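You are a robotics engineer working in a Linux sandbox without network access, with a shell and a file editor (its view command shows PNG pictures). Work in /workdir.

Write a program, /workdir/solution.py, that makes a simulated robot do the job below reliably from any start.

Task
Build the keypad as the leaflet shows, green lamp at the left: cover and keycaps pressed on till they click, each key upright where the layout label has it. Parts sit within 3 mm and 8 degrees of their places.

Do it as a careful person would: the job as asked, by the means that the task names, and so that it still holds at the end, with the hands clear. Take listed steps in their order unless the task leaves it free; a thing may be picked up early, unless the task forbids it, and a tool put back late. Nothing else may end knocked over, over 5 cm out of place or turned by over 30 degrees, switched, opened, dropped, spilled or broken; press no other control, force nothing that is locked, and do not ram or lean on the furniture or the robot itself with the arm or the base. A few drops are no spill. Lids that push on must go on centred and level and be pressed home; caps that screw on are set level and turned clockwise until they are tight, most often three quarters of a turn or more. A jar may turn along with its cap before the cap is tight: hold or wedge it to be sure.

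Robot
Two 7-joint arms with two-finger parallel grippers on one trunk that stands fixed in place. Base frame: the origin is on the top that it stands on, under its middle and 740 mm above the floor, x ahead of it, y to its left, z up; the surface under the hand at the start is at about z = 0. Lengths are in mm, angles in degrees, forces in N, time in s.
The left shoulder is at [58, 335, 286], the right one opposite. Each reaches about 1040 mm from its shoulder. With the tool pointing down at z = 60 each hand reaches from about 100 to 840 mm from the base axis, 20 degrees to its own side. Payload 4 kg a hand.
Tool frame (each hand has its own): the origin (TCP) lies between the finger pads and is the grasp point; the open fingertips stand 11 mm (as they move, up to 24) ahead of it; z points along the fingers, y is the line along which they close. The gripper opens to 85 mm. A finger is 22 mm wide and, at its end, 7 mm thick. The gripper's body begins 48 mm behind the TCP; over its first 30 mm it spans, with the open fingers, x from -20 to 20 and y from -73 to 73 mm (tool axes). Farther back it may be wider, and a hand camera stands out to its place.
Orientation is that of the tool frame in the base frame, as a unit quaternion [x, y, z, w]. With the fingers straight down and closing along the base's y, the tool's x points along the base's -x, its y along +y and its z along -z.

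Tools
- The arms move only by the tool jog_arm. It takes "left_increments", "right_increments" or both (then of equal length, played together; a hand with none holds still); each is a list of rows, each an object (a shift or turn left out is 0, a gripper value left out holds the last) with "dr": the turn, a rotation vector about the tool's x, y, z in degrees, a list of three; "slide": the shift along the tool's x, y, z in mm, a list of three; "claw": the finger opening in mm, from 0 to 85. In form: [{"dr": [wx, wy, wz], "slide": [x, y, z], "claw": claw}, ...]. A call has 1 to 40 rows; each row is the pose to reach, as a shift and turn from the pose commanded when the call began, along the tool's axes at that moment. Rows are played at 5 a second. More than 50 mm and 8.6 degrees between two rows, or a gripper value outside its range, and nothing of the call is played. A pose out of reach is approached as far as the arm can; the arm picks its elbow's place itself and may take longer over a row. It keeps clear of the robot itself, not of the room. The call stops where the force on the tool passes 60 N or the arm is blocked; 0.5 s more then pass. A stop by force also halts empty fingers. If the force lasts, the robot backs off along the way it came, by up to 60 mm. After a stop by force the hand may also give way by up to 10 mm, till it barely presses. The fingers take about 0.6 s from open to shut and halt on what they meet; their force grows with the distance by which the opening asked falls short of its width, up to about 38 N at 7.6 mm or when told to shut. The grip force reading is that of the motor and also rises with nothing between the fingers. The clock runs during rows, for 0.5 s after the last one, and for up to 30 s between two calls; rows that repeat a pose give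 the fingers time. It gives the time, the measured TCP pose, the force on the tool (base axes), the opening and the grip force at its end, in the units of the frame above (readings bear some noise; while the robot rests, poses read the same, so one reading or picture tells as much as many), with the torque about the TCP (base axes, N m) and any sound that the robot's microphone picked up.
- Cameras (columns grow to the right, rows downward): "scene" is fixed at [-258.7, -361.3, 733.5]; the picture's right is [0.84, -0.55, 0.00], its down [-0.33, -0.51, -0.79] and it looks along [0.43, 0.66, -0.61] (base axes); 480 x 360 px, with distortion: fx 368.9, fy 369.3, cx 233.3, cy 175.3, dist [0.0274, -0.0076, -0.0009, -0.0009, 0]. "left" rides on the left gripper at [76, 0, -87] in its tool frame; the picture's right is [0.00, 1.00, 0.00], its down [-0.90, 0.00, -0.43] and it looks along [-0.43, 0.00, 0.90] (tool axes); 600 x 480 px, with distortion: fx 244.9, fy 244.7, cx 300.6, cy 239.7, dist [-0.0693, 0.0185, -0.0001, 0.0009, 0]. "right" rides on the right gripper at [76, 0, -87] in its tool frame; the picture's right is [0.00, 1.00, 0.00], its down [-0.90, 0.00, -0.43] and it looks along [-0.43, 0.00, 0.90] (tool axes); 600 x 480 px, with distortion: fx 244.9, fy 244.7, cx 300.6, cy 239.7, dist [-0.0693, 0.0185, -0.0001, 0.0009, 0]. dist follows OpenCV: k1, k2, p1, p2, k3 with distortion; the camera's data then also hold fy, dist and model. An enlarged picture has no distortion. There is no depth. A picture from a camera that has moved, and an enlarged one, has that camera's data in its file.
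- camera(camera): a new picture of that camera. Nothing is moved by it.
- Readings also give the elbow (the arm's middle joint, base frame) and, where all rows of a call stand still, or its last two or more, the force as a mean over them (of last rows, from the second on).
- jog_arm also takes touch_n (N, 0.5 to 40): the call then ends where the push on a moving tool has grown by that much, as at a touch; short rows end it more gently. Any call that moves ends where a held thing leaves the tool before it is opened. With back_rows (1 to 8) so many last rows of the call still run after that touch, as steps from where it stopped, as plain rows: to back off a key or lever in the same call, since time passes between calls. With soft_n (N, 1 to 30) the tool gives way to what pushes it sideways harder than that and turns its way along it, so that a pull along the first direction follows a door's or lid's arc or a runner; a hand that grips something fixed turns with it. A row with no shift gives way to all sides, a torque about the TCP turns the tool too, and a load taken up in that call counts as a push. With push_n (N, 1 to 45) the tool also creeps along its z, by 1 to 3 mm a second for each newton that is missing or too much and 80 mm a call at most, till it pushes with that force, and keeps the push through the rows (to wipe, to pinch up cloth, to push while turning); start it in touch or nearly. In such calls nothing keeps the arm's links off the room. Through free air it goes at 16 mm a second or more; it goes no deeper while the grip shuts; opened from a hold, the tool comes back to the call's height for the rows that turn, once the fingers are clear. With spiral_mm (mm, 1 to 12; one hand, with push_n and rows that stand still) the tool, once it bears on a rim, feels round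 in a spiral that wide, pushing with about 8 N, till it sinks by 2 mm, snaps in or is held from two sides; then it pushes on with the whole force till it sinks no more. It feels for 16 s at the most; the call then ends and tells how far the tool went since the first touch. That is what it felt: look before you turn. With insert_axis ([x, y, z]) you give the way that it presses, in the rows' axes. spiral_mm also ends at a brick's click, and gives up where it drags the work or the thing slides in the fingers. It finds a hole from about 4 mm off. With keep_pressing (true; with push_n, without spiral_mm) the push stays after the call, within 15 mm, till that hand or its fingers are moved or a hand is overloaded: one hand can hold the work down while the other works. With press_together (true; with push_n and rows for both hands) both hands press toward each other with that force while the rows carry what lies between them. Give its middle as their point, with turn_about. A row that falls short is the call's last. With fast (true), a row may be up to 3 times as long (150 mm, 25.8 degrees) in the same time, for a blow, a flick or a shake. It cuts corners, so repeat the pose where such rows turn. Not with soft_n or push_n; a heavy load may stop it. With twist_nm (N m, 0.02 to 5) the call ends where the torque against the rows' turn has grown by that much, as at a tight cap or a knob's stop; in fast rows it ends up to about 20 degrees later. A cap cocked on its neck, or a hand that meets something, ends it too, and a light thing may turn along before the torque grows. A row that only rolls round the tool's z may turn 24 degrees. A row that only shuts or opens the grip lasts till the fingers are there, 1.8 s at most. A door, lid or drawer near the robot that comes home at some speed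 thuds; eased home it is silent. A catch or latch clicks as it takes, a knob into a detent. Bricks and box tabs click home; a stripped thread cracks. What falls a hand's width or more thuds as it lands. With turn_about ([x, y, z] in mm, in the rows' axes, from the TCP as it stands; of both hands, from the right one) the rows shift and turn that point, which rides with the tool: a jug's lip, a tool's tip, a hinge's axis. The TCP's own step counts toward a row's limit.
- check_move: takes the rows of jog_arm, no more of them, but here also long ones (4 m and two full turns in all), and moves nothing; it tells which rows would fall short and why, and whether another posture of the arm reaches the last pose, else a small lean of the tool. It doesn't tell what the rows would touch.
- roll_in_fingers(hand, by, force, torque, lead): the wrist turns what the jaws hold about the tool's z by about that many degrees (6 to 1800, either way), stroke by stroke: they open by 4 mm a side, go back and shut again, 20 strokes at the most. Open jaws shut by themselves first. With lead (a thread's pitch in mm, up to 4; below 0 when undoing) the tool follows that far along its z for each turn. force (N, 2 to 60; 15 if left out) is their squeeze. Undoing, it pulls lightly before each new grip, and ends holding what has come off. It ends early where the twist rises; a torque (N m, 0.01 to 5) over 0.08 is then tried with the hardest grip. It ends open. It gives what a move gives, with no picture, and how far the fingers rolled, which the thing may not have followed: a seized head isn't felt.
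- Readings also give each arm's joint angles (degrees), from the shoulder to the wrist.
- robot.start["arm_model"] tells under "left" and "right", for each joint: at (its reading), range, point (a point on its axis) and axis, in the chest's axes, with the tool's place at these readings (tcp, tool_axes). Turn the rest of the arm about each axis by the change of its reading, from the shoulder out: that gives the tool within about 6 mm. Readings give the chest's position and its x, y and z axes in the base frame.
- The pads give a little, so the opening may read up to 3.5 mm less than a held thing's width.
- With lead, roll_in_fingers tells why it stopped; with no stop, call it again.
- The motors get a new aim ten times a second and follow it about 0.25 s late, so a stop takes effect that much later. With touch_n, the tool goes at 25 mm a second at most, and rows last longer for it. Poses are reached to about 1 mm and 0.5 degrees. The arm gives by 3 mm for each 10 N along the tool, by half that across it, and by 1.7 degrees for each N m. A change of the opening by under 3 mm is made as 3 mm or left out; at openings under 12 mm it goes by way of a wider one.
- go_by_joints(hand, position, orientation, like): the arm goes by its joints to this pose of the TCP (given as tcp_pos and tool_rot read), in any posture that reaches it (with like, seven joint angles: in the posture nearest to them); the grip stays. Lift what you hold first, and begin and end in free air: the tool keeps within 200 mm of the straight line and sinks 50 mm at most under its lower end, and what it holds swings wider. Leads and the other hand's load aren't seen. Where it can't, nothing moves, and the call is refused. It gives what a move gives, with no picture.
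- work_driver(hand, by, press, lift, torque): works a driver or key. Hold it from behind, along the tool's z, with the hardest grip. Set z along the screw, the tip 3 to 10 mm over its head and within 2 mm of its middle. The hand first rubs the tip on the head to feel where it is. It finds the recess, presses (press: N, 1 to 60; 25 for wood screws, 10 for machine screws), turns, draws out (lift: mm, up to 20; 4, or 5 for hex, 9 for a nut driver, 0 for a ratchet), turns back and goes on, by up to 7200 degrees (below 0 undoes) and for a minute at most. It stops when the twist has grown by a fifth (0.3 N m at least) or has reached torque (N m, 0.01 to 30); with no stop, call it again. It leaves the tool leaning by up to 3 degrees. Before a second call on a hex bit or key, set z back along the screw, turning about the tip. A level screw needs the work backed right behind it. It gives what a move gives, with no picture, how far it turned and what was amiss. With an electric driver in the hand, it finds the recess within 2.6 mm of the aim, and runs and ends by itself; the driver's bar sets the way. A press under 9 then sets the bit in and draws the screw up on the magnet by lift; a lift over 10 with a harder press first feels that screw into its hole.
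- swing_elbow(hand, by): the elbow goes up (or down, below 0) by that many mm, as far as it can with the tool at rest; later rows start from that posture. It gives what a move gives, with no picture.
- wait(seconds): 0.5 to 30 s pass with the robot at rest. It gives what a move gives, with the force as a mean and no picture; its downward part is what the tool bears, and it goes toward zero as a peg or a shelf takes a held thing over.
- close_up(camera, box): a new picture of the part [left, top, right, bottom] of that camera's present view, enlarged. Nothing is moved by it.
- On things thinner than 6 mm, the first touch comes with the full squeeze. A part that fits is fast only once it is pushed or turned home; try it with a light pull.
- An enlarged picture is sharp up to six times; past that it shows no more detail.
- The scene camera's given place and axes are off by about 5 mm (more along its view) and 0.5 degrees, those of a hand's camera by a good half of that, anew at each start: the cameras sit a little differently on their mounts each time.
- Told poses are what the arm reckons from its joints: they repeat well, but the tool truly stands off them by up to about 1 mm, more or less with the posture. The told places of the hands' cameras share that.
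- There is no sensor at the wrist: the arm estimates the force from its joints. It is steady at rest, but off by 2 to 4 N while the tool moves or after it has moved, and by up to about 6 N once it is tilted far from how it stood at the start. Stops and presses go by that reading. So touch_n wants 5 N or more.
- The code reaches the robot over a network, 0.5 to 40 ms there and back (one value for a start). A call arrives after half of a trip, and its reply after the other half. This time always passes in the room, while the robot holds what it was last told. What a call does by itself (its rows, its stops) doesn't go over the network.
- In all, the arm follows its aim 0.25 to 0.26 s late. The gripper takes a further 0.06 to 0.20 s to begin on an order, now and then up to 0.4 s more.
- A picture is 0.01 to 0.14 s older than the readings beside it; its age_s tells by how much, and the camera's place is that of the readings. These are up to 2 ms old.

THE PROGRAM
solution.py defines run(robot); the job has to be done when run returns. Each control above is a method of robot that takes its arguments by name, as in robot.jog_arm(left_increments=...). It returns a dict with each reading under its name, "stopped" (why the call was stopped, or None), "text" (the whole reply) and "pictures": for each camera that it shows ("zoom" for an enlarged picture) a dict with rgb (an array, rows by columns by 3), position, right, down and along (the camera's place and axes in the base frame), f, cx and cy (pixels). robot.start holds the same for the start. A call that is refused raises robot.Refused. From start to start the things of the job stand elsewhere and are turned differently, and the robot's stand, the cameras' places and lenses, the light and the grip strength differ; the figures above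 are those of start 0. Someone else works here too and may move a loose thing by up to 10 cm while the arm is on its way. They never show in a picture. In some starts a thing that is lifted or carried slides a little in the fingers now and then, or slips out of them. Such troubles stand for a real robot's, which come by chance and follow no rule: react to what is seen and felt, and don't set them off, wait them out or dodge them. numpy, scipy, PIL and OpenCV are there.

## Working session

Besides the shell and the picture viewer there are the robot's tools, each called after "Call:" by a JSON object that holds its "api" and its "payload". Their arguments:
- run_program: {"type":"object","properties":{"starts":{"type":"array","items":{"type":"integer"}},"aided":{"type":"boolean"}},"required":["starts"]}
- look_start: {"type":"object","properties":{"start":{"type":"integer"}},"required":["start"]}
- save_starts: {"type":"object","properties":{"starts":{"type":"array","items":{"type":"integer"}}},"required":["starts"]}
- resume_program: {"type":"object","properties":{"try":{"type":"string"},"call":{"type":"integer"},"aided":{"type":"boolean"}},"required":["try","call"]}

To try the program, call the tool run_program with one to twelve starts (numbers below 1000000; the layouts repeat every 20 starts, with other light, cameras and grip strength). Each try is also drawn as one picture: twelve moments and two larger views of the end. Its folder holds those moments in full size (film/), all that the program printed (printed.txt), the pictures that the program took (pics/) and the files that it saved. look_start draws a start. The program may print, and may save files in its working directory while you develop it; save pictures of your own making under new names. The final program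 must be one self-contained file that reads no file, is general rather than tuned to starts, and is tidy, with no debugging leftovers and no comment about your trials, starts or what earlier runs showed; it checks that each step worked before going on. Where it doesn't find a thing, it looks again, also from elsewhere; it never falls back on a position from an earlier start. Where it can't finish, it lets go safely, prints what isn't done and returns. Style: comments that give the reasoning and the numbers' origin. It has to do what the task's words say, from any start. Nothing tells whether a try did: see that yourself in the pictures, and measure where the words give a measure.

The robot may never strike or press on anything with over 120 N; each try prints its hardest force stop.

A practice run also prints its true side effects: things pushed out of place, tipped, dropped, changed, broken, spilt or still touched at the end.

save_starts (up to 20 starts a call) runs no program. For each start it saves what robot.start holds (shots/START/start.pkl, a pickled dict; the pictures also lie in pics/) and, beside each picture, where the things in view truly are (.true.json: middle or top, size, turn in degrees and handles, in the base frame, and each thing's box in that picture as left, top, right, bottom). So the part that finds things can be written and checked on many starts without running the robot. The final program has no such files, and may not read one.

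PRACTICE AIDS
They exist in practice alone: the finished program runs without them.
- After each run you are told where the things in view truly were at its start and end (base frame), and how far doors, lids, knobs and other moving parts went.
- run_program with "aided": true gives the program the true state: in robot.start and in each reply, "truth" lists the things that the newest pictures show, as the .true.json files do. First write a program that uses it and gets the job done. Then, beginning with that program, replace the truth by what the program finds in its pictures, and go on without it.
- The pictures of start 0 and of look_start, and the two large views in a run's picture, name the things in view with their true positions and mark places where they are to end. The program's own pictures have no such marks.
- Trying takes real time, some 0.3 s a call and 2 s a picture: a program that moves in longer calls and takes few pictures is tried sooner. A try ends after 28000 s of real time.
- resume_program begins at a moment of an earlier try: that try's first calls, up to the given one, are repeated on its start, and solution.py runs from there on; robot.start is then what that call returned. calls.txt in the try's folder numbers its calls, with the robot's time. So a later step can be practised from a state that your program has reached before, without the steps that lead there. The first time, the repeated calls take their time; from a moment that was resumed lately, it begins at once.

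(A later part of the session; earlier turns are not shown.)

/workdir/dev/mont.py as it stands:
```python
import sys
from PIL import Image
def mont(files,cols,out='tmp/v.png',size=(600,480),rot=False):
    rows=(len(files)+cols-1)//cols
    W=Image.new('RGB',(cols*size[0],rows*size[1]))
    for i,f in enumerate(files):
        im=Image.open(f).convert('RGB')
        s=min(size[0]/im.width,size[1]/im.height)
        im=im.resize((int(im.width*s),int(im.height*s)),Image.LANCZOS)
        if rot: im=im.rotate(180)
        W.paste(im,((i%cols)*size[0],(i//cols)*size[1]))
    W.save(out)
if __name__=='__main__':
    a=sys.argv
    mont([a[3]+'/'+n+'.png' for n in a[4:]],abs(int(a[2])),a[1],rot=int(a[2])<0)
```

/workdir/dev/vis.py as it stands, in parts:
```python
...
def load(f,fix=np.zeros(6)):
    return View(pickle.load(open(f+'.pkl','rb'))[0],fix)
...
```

View /workdir/tmp/v.png

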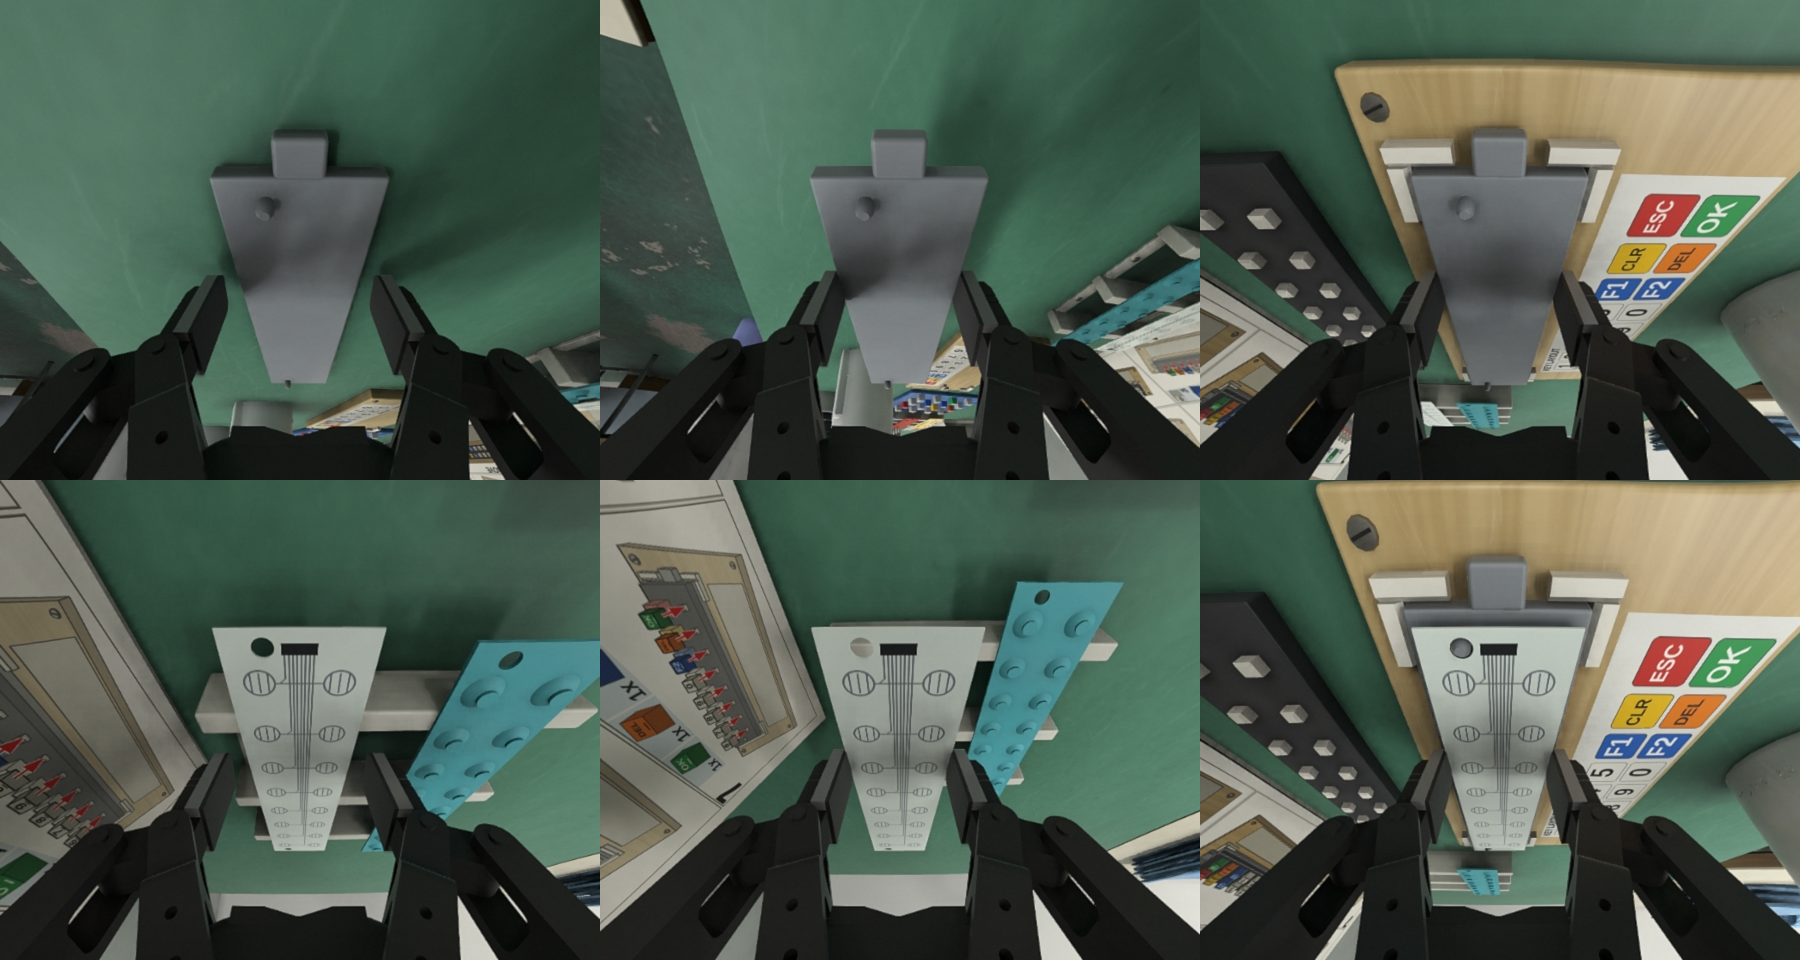

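View /workdir/tmp/v2.png

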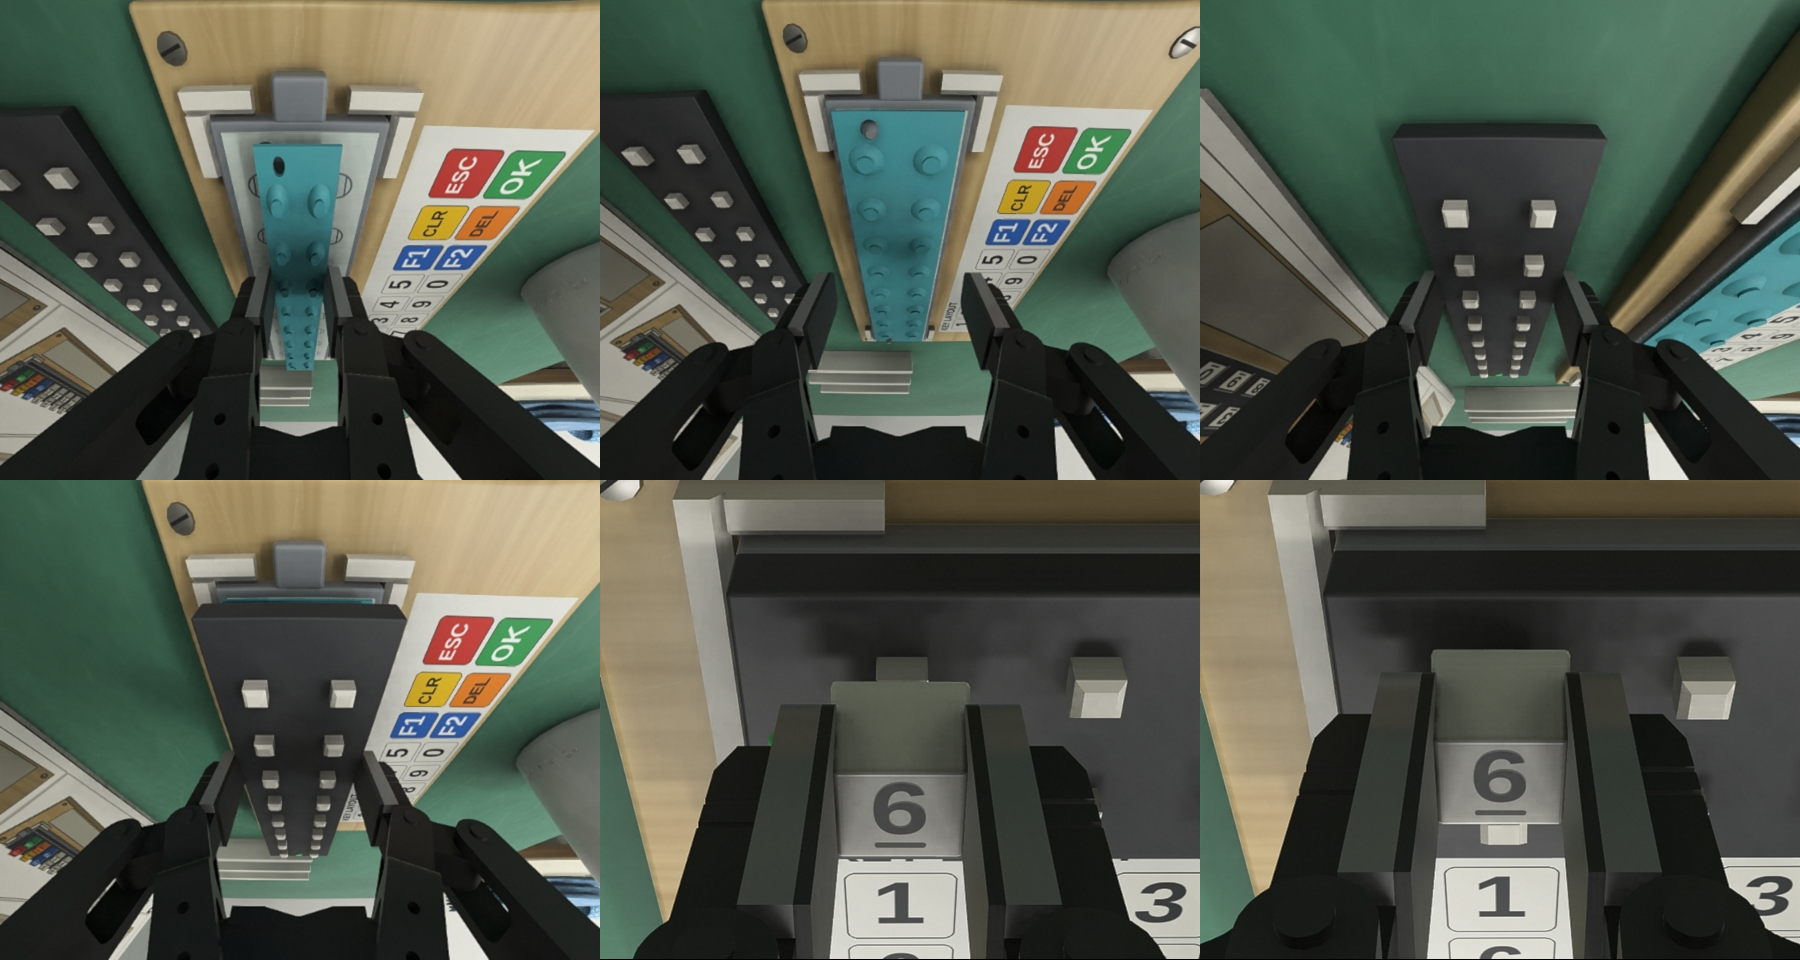

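```bash
cd /workdir && ls runs/010_start0/film runs/010_start0/pics | head -50; python3 - <<'E'
import pickle,json,glob,numpy as np
for s in range(20):
    th={}
    keys=set()
    for f in glob.glob(f'shots/{s}/pics/*.true.json'):
        for t in json.load(open(f))['things']:
            if t['name']=='keycap': keys.add((t['centre'][0],t['centre'][1],t['yaw']))
            else: th[t['name']]=(t['centre'][:2],t['yaw'])
    k=np.array(list(keys))
    st=pickle.load(open(f'shots/{s}/start.pkl','rb'))
    print(s,{n.split()[1][:4]:v for n,v in th.items()},len(k),k.min(0) if len(k) else '',k.max(0) if len(k) else '',st['left_tcp_pos'],st['right_tcp_pos'])
E
```

```text
runs/010_start0/film:
00_0s.png
01_7s.png
02_18s.png
03_25s.png
04_32s.png
05_39s.png
06_50s.png
07_59s.png
08_65s.png
09_72s.png
10_84s.png
11_89s.png

runs/010_start0/pics:
000_left.json
000_left.png
000_right.json
000_right.png
000_scene.json
000_scene.png
009_left.json
009_left.png
011_left.json
011_left.png
015_left.json
015_left.png
022_left.json
022_left.png
025_left.json
025_left.png
029_left.json
029_left.png
037_left.json
037_left.png
040_left.json
040_left.png
043_left.json
043_left.png
050_left.json
050_left.png
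053_left.json
053_left.png
057_left.json
057_left.png
065_left.json
065_left.png
068_left.json
068_left.png
071_left.json
0 {'back': ([38.0, 636.0], 105.0), 'circ': ([382.0, 630.0], -91.0), 'dome': ([300.0, 634.0], -89.0), 'cove': ([384.0, 339.0], -89.0)} 12 [ 216.  -80. -102.] [383.  92. -93.] [423.6, 621.7, 308.1] [376.4, 5.5, 316.7]
1 {'back': ([131.0, 572.0], -147.0), 'circ': ([432.0, 530.0], -91.0), 'dome': ([350.0, 534.0], -89.0), 'cove': ([422.0, 268.0], -93.0)} 12 [ 237. -145.  -88.] [398.  21. -79.] [522.3, 451.1, 287.4] [375.1, -19.5, 311.0]
2 {'circ': ([432.0, 480.0], -91.0), 'dome': ([350.0, 484.0], -89.0), 'cove': ([431.0, 154.0], -97.0)} 13 [ 140. -197. -103.] [302. -30. -91.] [545.6, 370.3, 290.2] [433.3, -154.5, 294.8]
3 {'back': ([173.0, 596.0], -65.0), 'circ': ([437.0, 583.0], -94.0), 'dome': ([350.0, 584.0], -89.0), 'cove': ([438.0, 273.0], -93.0)} 12 [216. -90. -86.] [383.  82. -76.] [405.8, 477.6, 318.2] [376.0, -7.6, 311.9]
4 {'back': ([138.0, 585.0], 153.0), 'circ': ([442.0, 585.0], -93.0), 'dome': ([350.0, 584.0], -89.0), 'cove': ([439.0, 361.0], -83.0)} 12 [ 153. -127. -101.] [318.  43. -92.] [508.4, 509.9, 312.0] [374.3, 39.3, 335.4]
5 {'back': ([139.0, 93.0], -86.0), 'circ': ([430.0, 280.0], -89.0), 'dome': ([350.0, 285.0], -89.0), 'cove': ([429.0, -9.0], -92.0)} 12 [ 170. -400. -105.] [ 345. -221.  -96.] [541.7, -43.5, 282.3] [435.2, -613.9, 272.1]
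6 {'back': ([148.0, 652.0], 175.0), 'circ': ([432.0, 680.0], -91.0), 'dome': ([350.0, 684.0], -89.0), 'cove': ([425.0, 340.0], -93.0)} 12 [150. -18. -92.] [301. 139. -83.] [450.2, 627.6, 278.4] [371.6, 60.7, 252.6]
7 {'back': ([56.0, 166.0], -164.0), 'circ': ([382.0, 230.0], -91.0), 'dome': ([300.0, 234.0], -89.0), 'cove': ([391.0, -66.0], -90.0)} 12 [ 171. -422.  -93.] [ 321. -267.  -84.] [376.2, -3.3, 273.7] [413.4, -634.3, 239.8]
8 {'back': ([11.0, 683.0], 68.0), 'circ': ([382.0, 830.0], -91.0), 'dome': ([300.0, 834.0], -89.0), 'cove': ([386.0, 538.0], -86.0)} 12 [ 191.  130. -102.] [358. 301. -93.] [392.1, 489.2, 304.4] [374.2, 44.0, 292.2]
9 {'back': ([39.0, 657.0], 96.0), 'circ': ([379.0, 835.0], -90.0), 'dome': ([300.0, 834.0], -89.0), 'cove': ([387.0, 543.0], -81.0)} 12 [200. 175. -96.] [353. 333. -87.] [415.8, 627.2, 267.4] [374.6, 31.3, 314.7]
10 {'back': ([92.0, 601.0], 72.0), 'circ': ([432.0, 631.0], -89.0), 'dome': ([350.0, 634.0], -89.0), 'cove': ([426.0, 338.0], -90.0)} 12 [ 148.  -46. -108.] [328. 138. -99.] [438.1, 570.0, 242.2] [373.3, 46.5, 309.1]
11 {'circ': ([432.0, 630.0], -91.0), 'dome': ([350.0, 634.0], -89.0), 'cove': ([442.0, 340.0], -96.0)} 13 [207. -71. -77.] [397. 122. -65.] [454.5, 591.7, 293.0] [375.7, 22.4, 269.9]
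12 {'back': ([144.0, 544.0], 153.0), 'circ': ([432.0, 580.0], -91.0), 'dome': ([350.0, 584.0], -89.0), 'cove': ([432.0, 371.0], -87.0)} 12 [ 169. -113.  -95.] [321.  43. -86.] [472.4, 518.5, 249.4] [374.9, 32.7, 300.4]
13 {'circ': ([432.0, 380.0], -91.0), 'dome': ([350.0, 384.0], -89.0), 'cove': ([435.0, 73.0], -93.0)} 13 [ 223. -317. -107.] [ 394. -142.  -94.] [374.0, -38.4, 276.1] [419.7, -445.2, 296.4]
14 {'back': ([116.0, 573.0], -133.0), 'circ': ([382.0, 530.0], -91.0), 'dome': ([300.0, 534.0], -89.0), 'cove': ([386.0, 321.0], -109.0)} 12 [ 105. -126.  -96.] [258.  32. -87.] [439.5, 446.8, 339.7] [375.4, 25.4, 246.4]
15 {'back': ([89.0, 547.0], 20.0), 'circ': ([432.0, 580.0], -91.0), 'dome': ([350.0, 584.0], -89.0), 'cove': ([432.0, 374.0], -72.0)} 12 [ 187. -105. -104.] [358.  70. -94.] [460.5, 543.5, 341.3] [374.5, 35.0, 286.7]
16 {'circ': ([432.0, 80.0], -91.0), 'dome': ([350.0, 85.0], -89.0), 'cove': ([439.0, -219.0], -87.0)} 13 [ 172. -593. -109.] [ 348. -413.  -97.] [539.5, -63.8, 290.9] [506.6, -577.6, 256.2]
17 {'back': ([123.0, 646.0], -101.0), 'circ': ([432.0, 680.0], -91.0), 'dome': ([350.0, 684.0], -89.0), 'cove': ([441.0, 368.0], -89.0)} 12 [226. -22. -73.] [417. 172. -64.] [475.3, 549.8, 295.2] [376.4, 8.1, 310.0]
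18 {'back': ([70.0, 626.0], -116.0), 'circ': ([432.0, 680.0], -91.0), 'dome': ([350.0, 684.0], -89.0), 'cove': ([431.0, 390.0], -88.0)} 12 [ 153.  -14. -113.] [ 342.  178. -104.] [408.4, 631.6, 281.2] [374.0, 43.2, 289.3]
19 {'back': ([236.0, 504.0], -55.0), 'circ': ([432.0, 530.0], -91.0), 'dome': ([350.0, 534.0], -89.0), 'cove': ([442.0, 264.0], 96.0)} 12 [ 197. -163.  -96.] [350.  -4. -87.] [377.0, 263.8, 344.8] [446.8, -108.5, 319.2]
```

View /workdir/runs/010_start0/film.png

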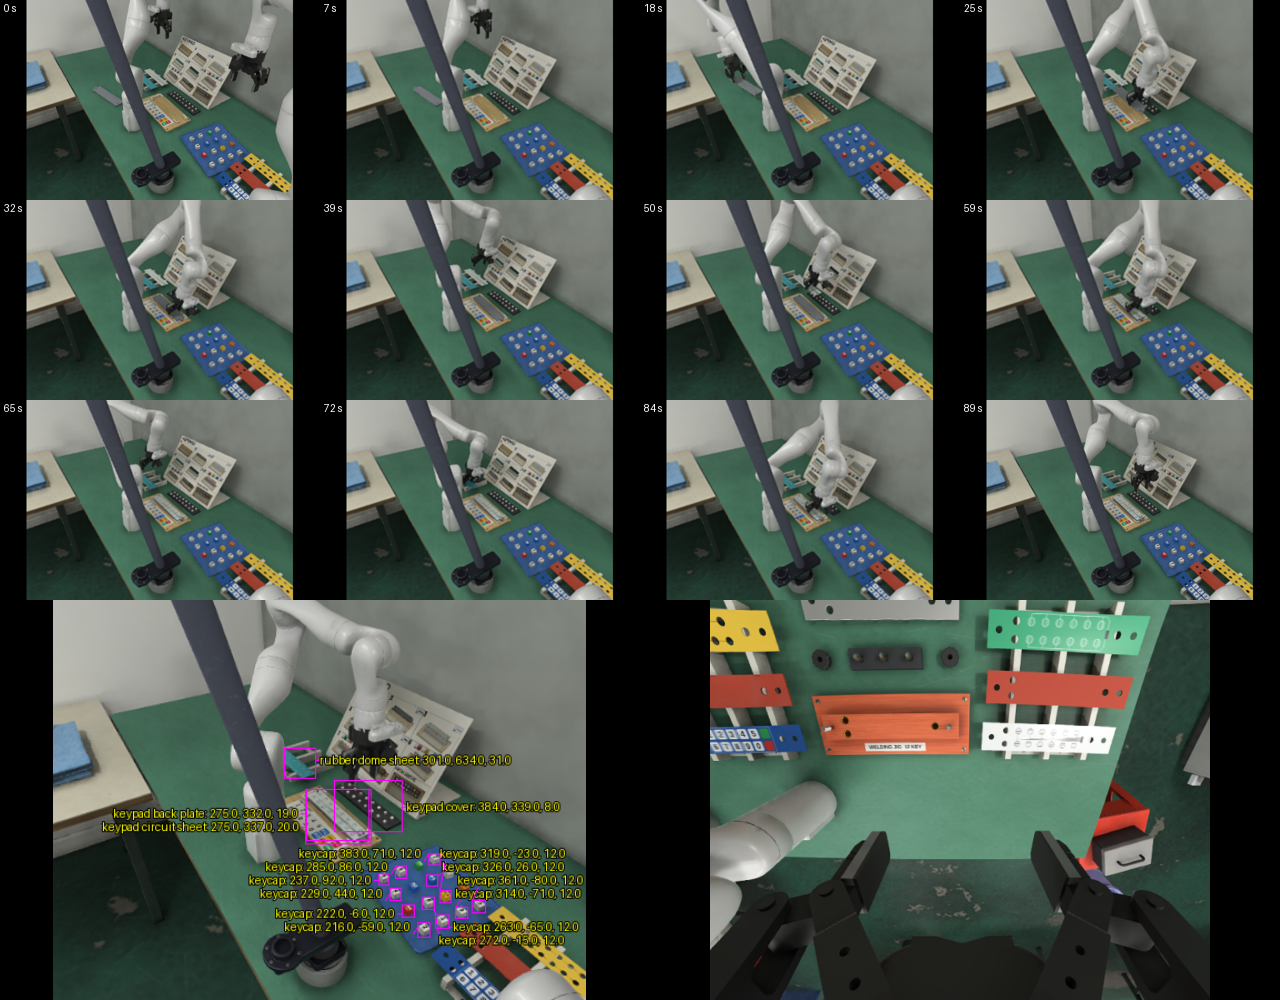

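```bash
cd /workdir && cat tmp/t3.py; cat tmp/t5.py; df -h . | tail -1; du -sh runs; cat runs/022_start0/pics/$(ls runs/022_start0/pics | grep zoom | grep json | head -1); echo; head -5 runs/022_start0/calls.txt | cut -c1-300; ls runs/022_start0/pics | tail -5; python3 - <<'E'
import pickle
p,t,r=pickle.load(open('runs/022_start0/k0a.pkl','rb'))
print({k:v for k,v in p.items() if k!='rgb'},p['rgb'].shape); print(r['text']); print(t[:3])
E
```

```text
import sys; sys.path.insert(0,'dev')
from vis import *
par=pickle.load(open('tmp/par2.pkl','rb'))
F={k:par[k] for k in par if k[0]=='f'}
fix=np.array([par['f%d'%i] for i in range(6)])
def pose(p): return np.array([p['x'],p['y'],p['z'],p['a']])
# sheets
V=[load('runs/005_start0/r%d'%i+s) for i in range(3) for s in ('','a','b')]+[load('runs/003_start0/'+n) for n in ('a3','r0','r1')]
def sheet(p,v): return [(rect(-p['l'],p['l'],-p['w'],p['w'],0,step=5)+circle(-p['hx'],p['hy'],0,p['hr'],hole=True)+circle(p['hx2'],p['hy'],0,p['hr'],hole=True),pose(p))]
for x0 in (dict(x=382,y=630,z=28.5,a=-91),dict(x=300,y=634,z=29,a=-89)):
    x0.update(l=114.5,w=24.5,hx=109,hx2=109,hy=12,hr=3.2)
    p,_,_=fit(V,sheet,{**x0,**F},list(x0),reaches=(3,2,1,0.7))
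# plate
V=[load('runs/005_start0/p%d'%i+s) for i in range(3) for s in ('','a','b')]+[load('runs/003_start0/'+n) for n in ('a4','p0','p1')]
def plate(p,v): 
    l,w,t,tw=p['l'],p['w'],p['t'],p['tw']
    c=[(-l,-w),(l,-w),(l,-tw),(t,-tw),(t,tw),(l,tw),(l,w),(-l,w)]
    return [([seg(c[i]+(0,),c[(i+1)%8]+(0,)) for i in range(8)],pose(p))]
x0=dict(x=39.5,y=630.2,z=6,a=105,l=118,w=28,t=130,tw=10)
p,_,_=fit(V,plate,{**x0,**F},list(x0),reaches=(3,2,1,0.7))
c=lambda u,v,z: np.array([p['x'],p['y'],0])+Rz(p['a'])@[u,v,z]
ims=[]
for n,u in (('003_start0/p0',110),('005_start0/p1a',110),('003_start0/p1',-110),('005_start0/p1b',-110)):
    v=load('runs/'+n,fix); ims.append(grid(v.top(c(u,0,p['z']),(48,66),0.1,p['a']+90),0.1,5))
A=np.hstack(ims)
# cover
V=[load('runs/005_start0/g%d'%i+s) for i in range(8) for s in ('a','b')]+[load('runs/003_start0/'+n) for n in ('c0','c1','l0','l1','l2')]
def cover(p,v): return [(rect(-p['l'],p['l'],-p['w'],p['w'],0,step=5),pose(p))]
x0=dict(x=384,y=339,z=7,a=-89,l=118,w=28)
p,_,_=fit(V,cover,{**x0,**F},list(x0),reaches=(2,1,0.7))
ims=[]
for n,u,z in (('003_start0/c0',-100,15.5),('003_start0/l2',-100,15.5),('005_start0/g4a',-100,15.5),('005_start0/g4a',-100,7.5)):
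    v=load('runs/'+n,fix); ims.append(grid(v.top(c(u,0,z),(48,66),0.1,p['a']+90),0.1,5))
save('tmp/v.png',np.vstack([A,np.hstack(ims)]))
import sys; sys.path.insert(0,'dev')
from vis import *
from scipy.optimize import minimize
par=pickle.load(open('tmp/par2.pkl','rb'))
fix=np.array([par['f%d'%i] for i in range(6)])
lab=load('runs/002_start0/a1',fix); tray=load('runs/008_start0/t1',fix)
K={'1':(68,-37),'2':(62,-84),'3':(75,13),'4':(-39,-71),'5':(83,61),'F1':(-22,26),'CLR':(27,19),'ESC':(10,-78),'6':(-81,-15),'7':(-67,83),'8':(19,-28),'9':(-88,-63),'0':(-16,76),'F2':(-29,-24),'DEL':(33,72),'OK':(-71,35)}
h=7.75
g=np.mgrid[-4.0:6.6:0.3,-6.6:6.7:0.3]; Y,X=g[0].ravel(),g[1].ravel()
def samp(v,P):
    uv=v.project(P); return map_coordinates(v.rgb.astype(float).mean(2),[uv[:,1],uv[:,0]],order=1)
for i,(n,(u,w)) in enumerate(K.items()):
    def model(p,v):
        pose=np.array([p['x'],p['y'],18.6,p['a']])
        return [(rect(-p['h'],p['h'],-p['h'],p['h'],0,step=1),pose)]
    x0=dict(x=300+w,y=5-u,a=-96,h=7.75,**{k:par[k] for k in par if k[0]=='f'})
    p,_,_=fit([tray],model,x0,['x','y','a','h'],reaches=(1.5,1,0.6),verbose=False)
    A=samp(tray,np.c_[X,Y,0*X]@Rz(p['a']).T+[p['x'],p['y'],18.6])
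    c=np.array([274.98+(-65.66,-90.32)[i//8],337.7-(i%8-3.5)*27,11.53])
    f=lambda q:-np.corrcoef(A,samp(lab,np.c_[(X-q[2])/q[0],(Y-q[3])/q[1],0*X]@Rz(-90).T+c))[0,1]
    r=minimize(f,[0.68,0.68,0,0.5],method='Nelder-Mead',options=dict(initial_simplex=np.array([0.68,0.68,0,0.5])+np.vstack([np.zeros(4),np.diag([.03,.03,.3,.3])])))
    yy=np.arange(-7,-4,0.05); pr=samp(tray,np.c_[0*yy,yy,0*yy]@Rz(p['a']).T+[p['x'],p['y'],18.6]); d=np.abs(pr-pr[0]); d=np.maximum(d-d.max()/3,0)
    print(n,'%.1f %.1f %.1f h %.2f'%(p['x'],p['y'],p['a'],p['h']),r.x,'%.2f'%-r.fun,'bar %.2f'%((d*yy).sum()/d.sum()))
def tri(obs):
    A=np.zeros((3,3));b=np.zeros(3)
    for v,uv in obs:
        d=v.rays([uv])[0]; d/=np.linalg.norm(d); M=np.eye(3)-np.outer(d,d); A+=M;b+=M@v.p
    return np.linalg.solve(A,b)
a=load('runs/004_start0/a0',fix); s=pickle.load(open('shots/0/start.pkl','rb')); l=View(s['pictures']['left'],fix)
print('leaflet foot',a.plane([(600-62,480-452),(600-411,480-441)],0), l.plane([(306,189)],0))
print('top left',tri([(a,(600-93,480-209)),(l,(316,422))]))
b=load('runs/002_start0/a2',fix); print('top right',tri([(a,(600-394,480-207)),(b,(183,386))]))
import json
ims=[]
for i in range(20):
    s=pickle.load(open(f'shots/{i}/start.pkl','rb')); T={t['name']:t for c in ('scene','left','right') for t in json.load(open(f'shots/{i}/pics/000_{c}.true.json'))['things']}
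    d=T['rubber dome sheet']['centre']; v=View(s['pictures']['left'],np.array([0,0,0,0,0,0.]))
    ims.append(grid(v.top(np.array([d[0]-25+110,d[1]-296,0]),(600,280),1.6),1.6,50))
save('tmp/v.png',np.vstack([np.hstack(ims[k:k+4]) for k in range(0,20,4)]))
/dev/vda        252G  1.9G   80G   3% /
411M	runs
{"position": [384.9, 431.5, 138.4], "right": [-0.0029, -1.0, -0.0002], "down": [-0.7959, 0.0022, 0.6053], "along": [-0.6053, 0.0019, -0.7959], "f": 962.1, "cx": 306.7, "cy": 121.7, "age_s": 0.019}
1 3.1 s jog_arm
2 6.8 s jog_arm
3 8.1 s jog_arm
4 11.5 s jog_arm
5 13.4 s jog_arm
268_zoom.png
271_zoom.json
271_zoom.png
281_zoom.json
281_zoom.png
{'position': array([384.9, 431.5, 138.4]), 'right': array([-2.9e-03, -1.0e+00, -2.0e-04]), 'down': array([-0.7959,  0.0022,  0.6053]), 'along': array([-0.6053,  0.0019, -0.7959]), 'f': 962.1, 'cx': 306.7, 'cy': 121.7, 'age_s': 0.019} (479, 600, 3)
time: 202.5
left_tcp_pos: [292.4, 431.7, 69.7]
left_tool_rot: [0.995, -0.002, -0.103, 0.001]
left_force: [-1.4, 0.1, 2.0]
left_moment: [-0.16, -0.45, 0.08]
left_width: 17.3
left_grasp_force: 37.9
left_joint angles: [-64.9, 51.7, -71.3, 128.6, 56.2, 62.4, -43.9]
left_elbow: [190.0, 630.1, 551.1]
right_tcp_pos: [181.2, -659.0, 330.0]
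right_tool_rot: [1.0, 0.001, 0.001, 0.0]
right_force: [0.9, -0.9, 0.2]
right_moment: [0.18, 0.16, 0.03]
right_width: 85.1
right_grasp_force: 0.0
right_joint angles: [-13.5, 8.8, 66.2, 97.6, -8.3, 78.9, 81.2]
right_elbow: [126.1, -355.1, 700.8]
left joints allow a turn about the tool's z of: [250.0, -290.0]
chest position: [0.1, -0.0, 285.7]
chest axes: [[1.0, 0.0, 0.0], [0.0, 1.0, 0.0], [0.0, 0.0, 1.0]]
[{'name': 'keypad back plate', 'centre': [275.0, 331.0, 19.0], 'size': [248.0, 56.0, 15.0], 'yaw': -90.0, 'tilt': 0, 'foot_top_z': [12.0, 27.0]}, {'name': 'keypad cover', 'centre': [275.0, 337.0, 28.0], 'size': [236.0, 56.0, 16.0], 'yaw': -90.0, 'tilt': 0, 'foot_top_z': [20.0, 36.0]}, {'name': 'keycap', 'centre': [263.0, -65.0, 12.0], 'size': [18.0, 18.0, 15.0], 'yaw': -99.0, 'tilt': 0, 'foot_top_z': [4.0, 19.0]}]
```

```bash
cd /workdir && python3 dev/mont.py tmp/v.png 3 runs/008_start0 j0 j1 j2 j3 t0 s0; tail -22 runs/008_start0/solution.py; tail -22 runs/005_start0/solution.py
```

```text
    u,v=project(pic,P)[0]
    h=w*0.8
    u=np.clip(u,w/2,600-w/2); v=np.clip(v,h/2,480-h/2)
    return [int(u-w/2),int(v-h/2),int(u+w/2),int(v+h/2)]
def look_at(P,yaw,pitch,dist):
    """TCP such that camera's ray 12 deg above its axis hits P at dist"""
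    R=ori([yaw,pitch]); a=np.radians(25.5-14)
    d=R@np.array([-np.sin(a),0,np.cos(a)])
    return np.array(P,float)-d*dist-R@np.array([76,0,-87.])
def run(robot):
    L=Arm(robot,'left'); R=Arm(robot,'right')
    R.go([350,-300,330],-90); R.go([300,-600,330],-180)
    L.go([330,400,200],-180)
    L.go([310,338,150],-180,0,hold=2); L.snap('j0'); L.snap('j1',[197,338,12],330);  L.snap('j2',[197,398,12],170); L.snap('j3',[197,278,12],170)
    L.go([250,0,170],-180,15,hold=2); L.snap('t0'); L.snap('t1',[300,5,19],300)
    for i,(x,y) in enumerate([(250,-35),(250,65),(350,-50),(350,50)]):
        L.snap('t%d'%(i+2),[x,y,19],140)
    L.go([300,0,90],-180,0,hold=2); L.snap('s0'); L.snap('s1',[300,0,19],200);L.snap('s2',[350,-50,19],200)
    L.go([300,0,90],-270,0,hold=2); L.snap('s3',[300,0,19],200)
    L.go([300,0,90],-225,-25,hold=2); L.snap('s4',[300,0,19],200)
    L.go([350,0,250],-270,-25,hold=2); L.snap('lf0')
    L.go([380,600,250],-180,0); L.go([380,700,200],-90,-25,hold=2); L.snap('lf1')
    L=Arm(robot,'left')
    L.go([350,450,330],-30)
    P=[300,345,10]
    for i,(yaw,pitch,d) in enumerate([(-20,10,260),(-20,-15,260),(-90,10,300),(-90,-10,300),(-180,0,260),(-180,25,260),(-270,10,300),(-270,-10,300)]):
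        L.go(look_at(P,yaw,pitch,d),yaw,pitch,hold=2)
        L.snap(f'g{i}')
        L.snap(f'g{i}a',[320,440,10],200)
        L.snap(f'g{i}b',[320,250,10],200)
    L.go([340,500,250],-180,0)
    P=[340,632,28]
    for i,(yaw,pitch,d) in enumerate([(-180,10,250),(-90,0,280),(0,0,250)]):
        L.go(look_at(P,yaw,pitch,d),yaw,pitch,hold=2)
        L.snap(f'r{i}')
        L.snap(f'r{i}a',[340,710,28],200)
        L.snap(f'r{i}b',[340,550,28],200)
    L.go([140,640,250],0,0)
    P=[38,636,5]
    for i,(yaw,pitch,d) in enumerate([(10,-15,250),(-80,-10,280),(-170,-15,250)]):
        L.go(look_at(P,yaw,pitch,d),yaw,pitch,hold=2)
        L.snap(f'p{i}')
        L.snap(f'p{i}a',[10,740,5],130)
        L.snap(f'p{i}b',[64,540,5],130)
```

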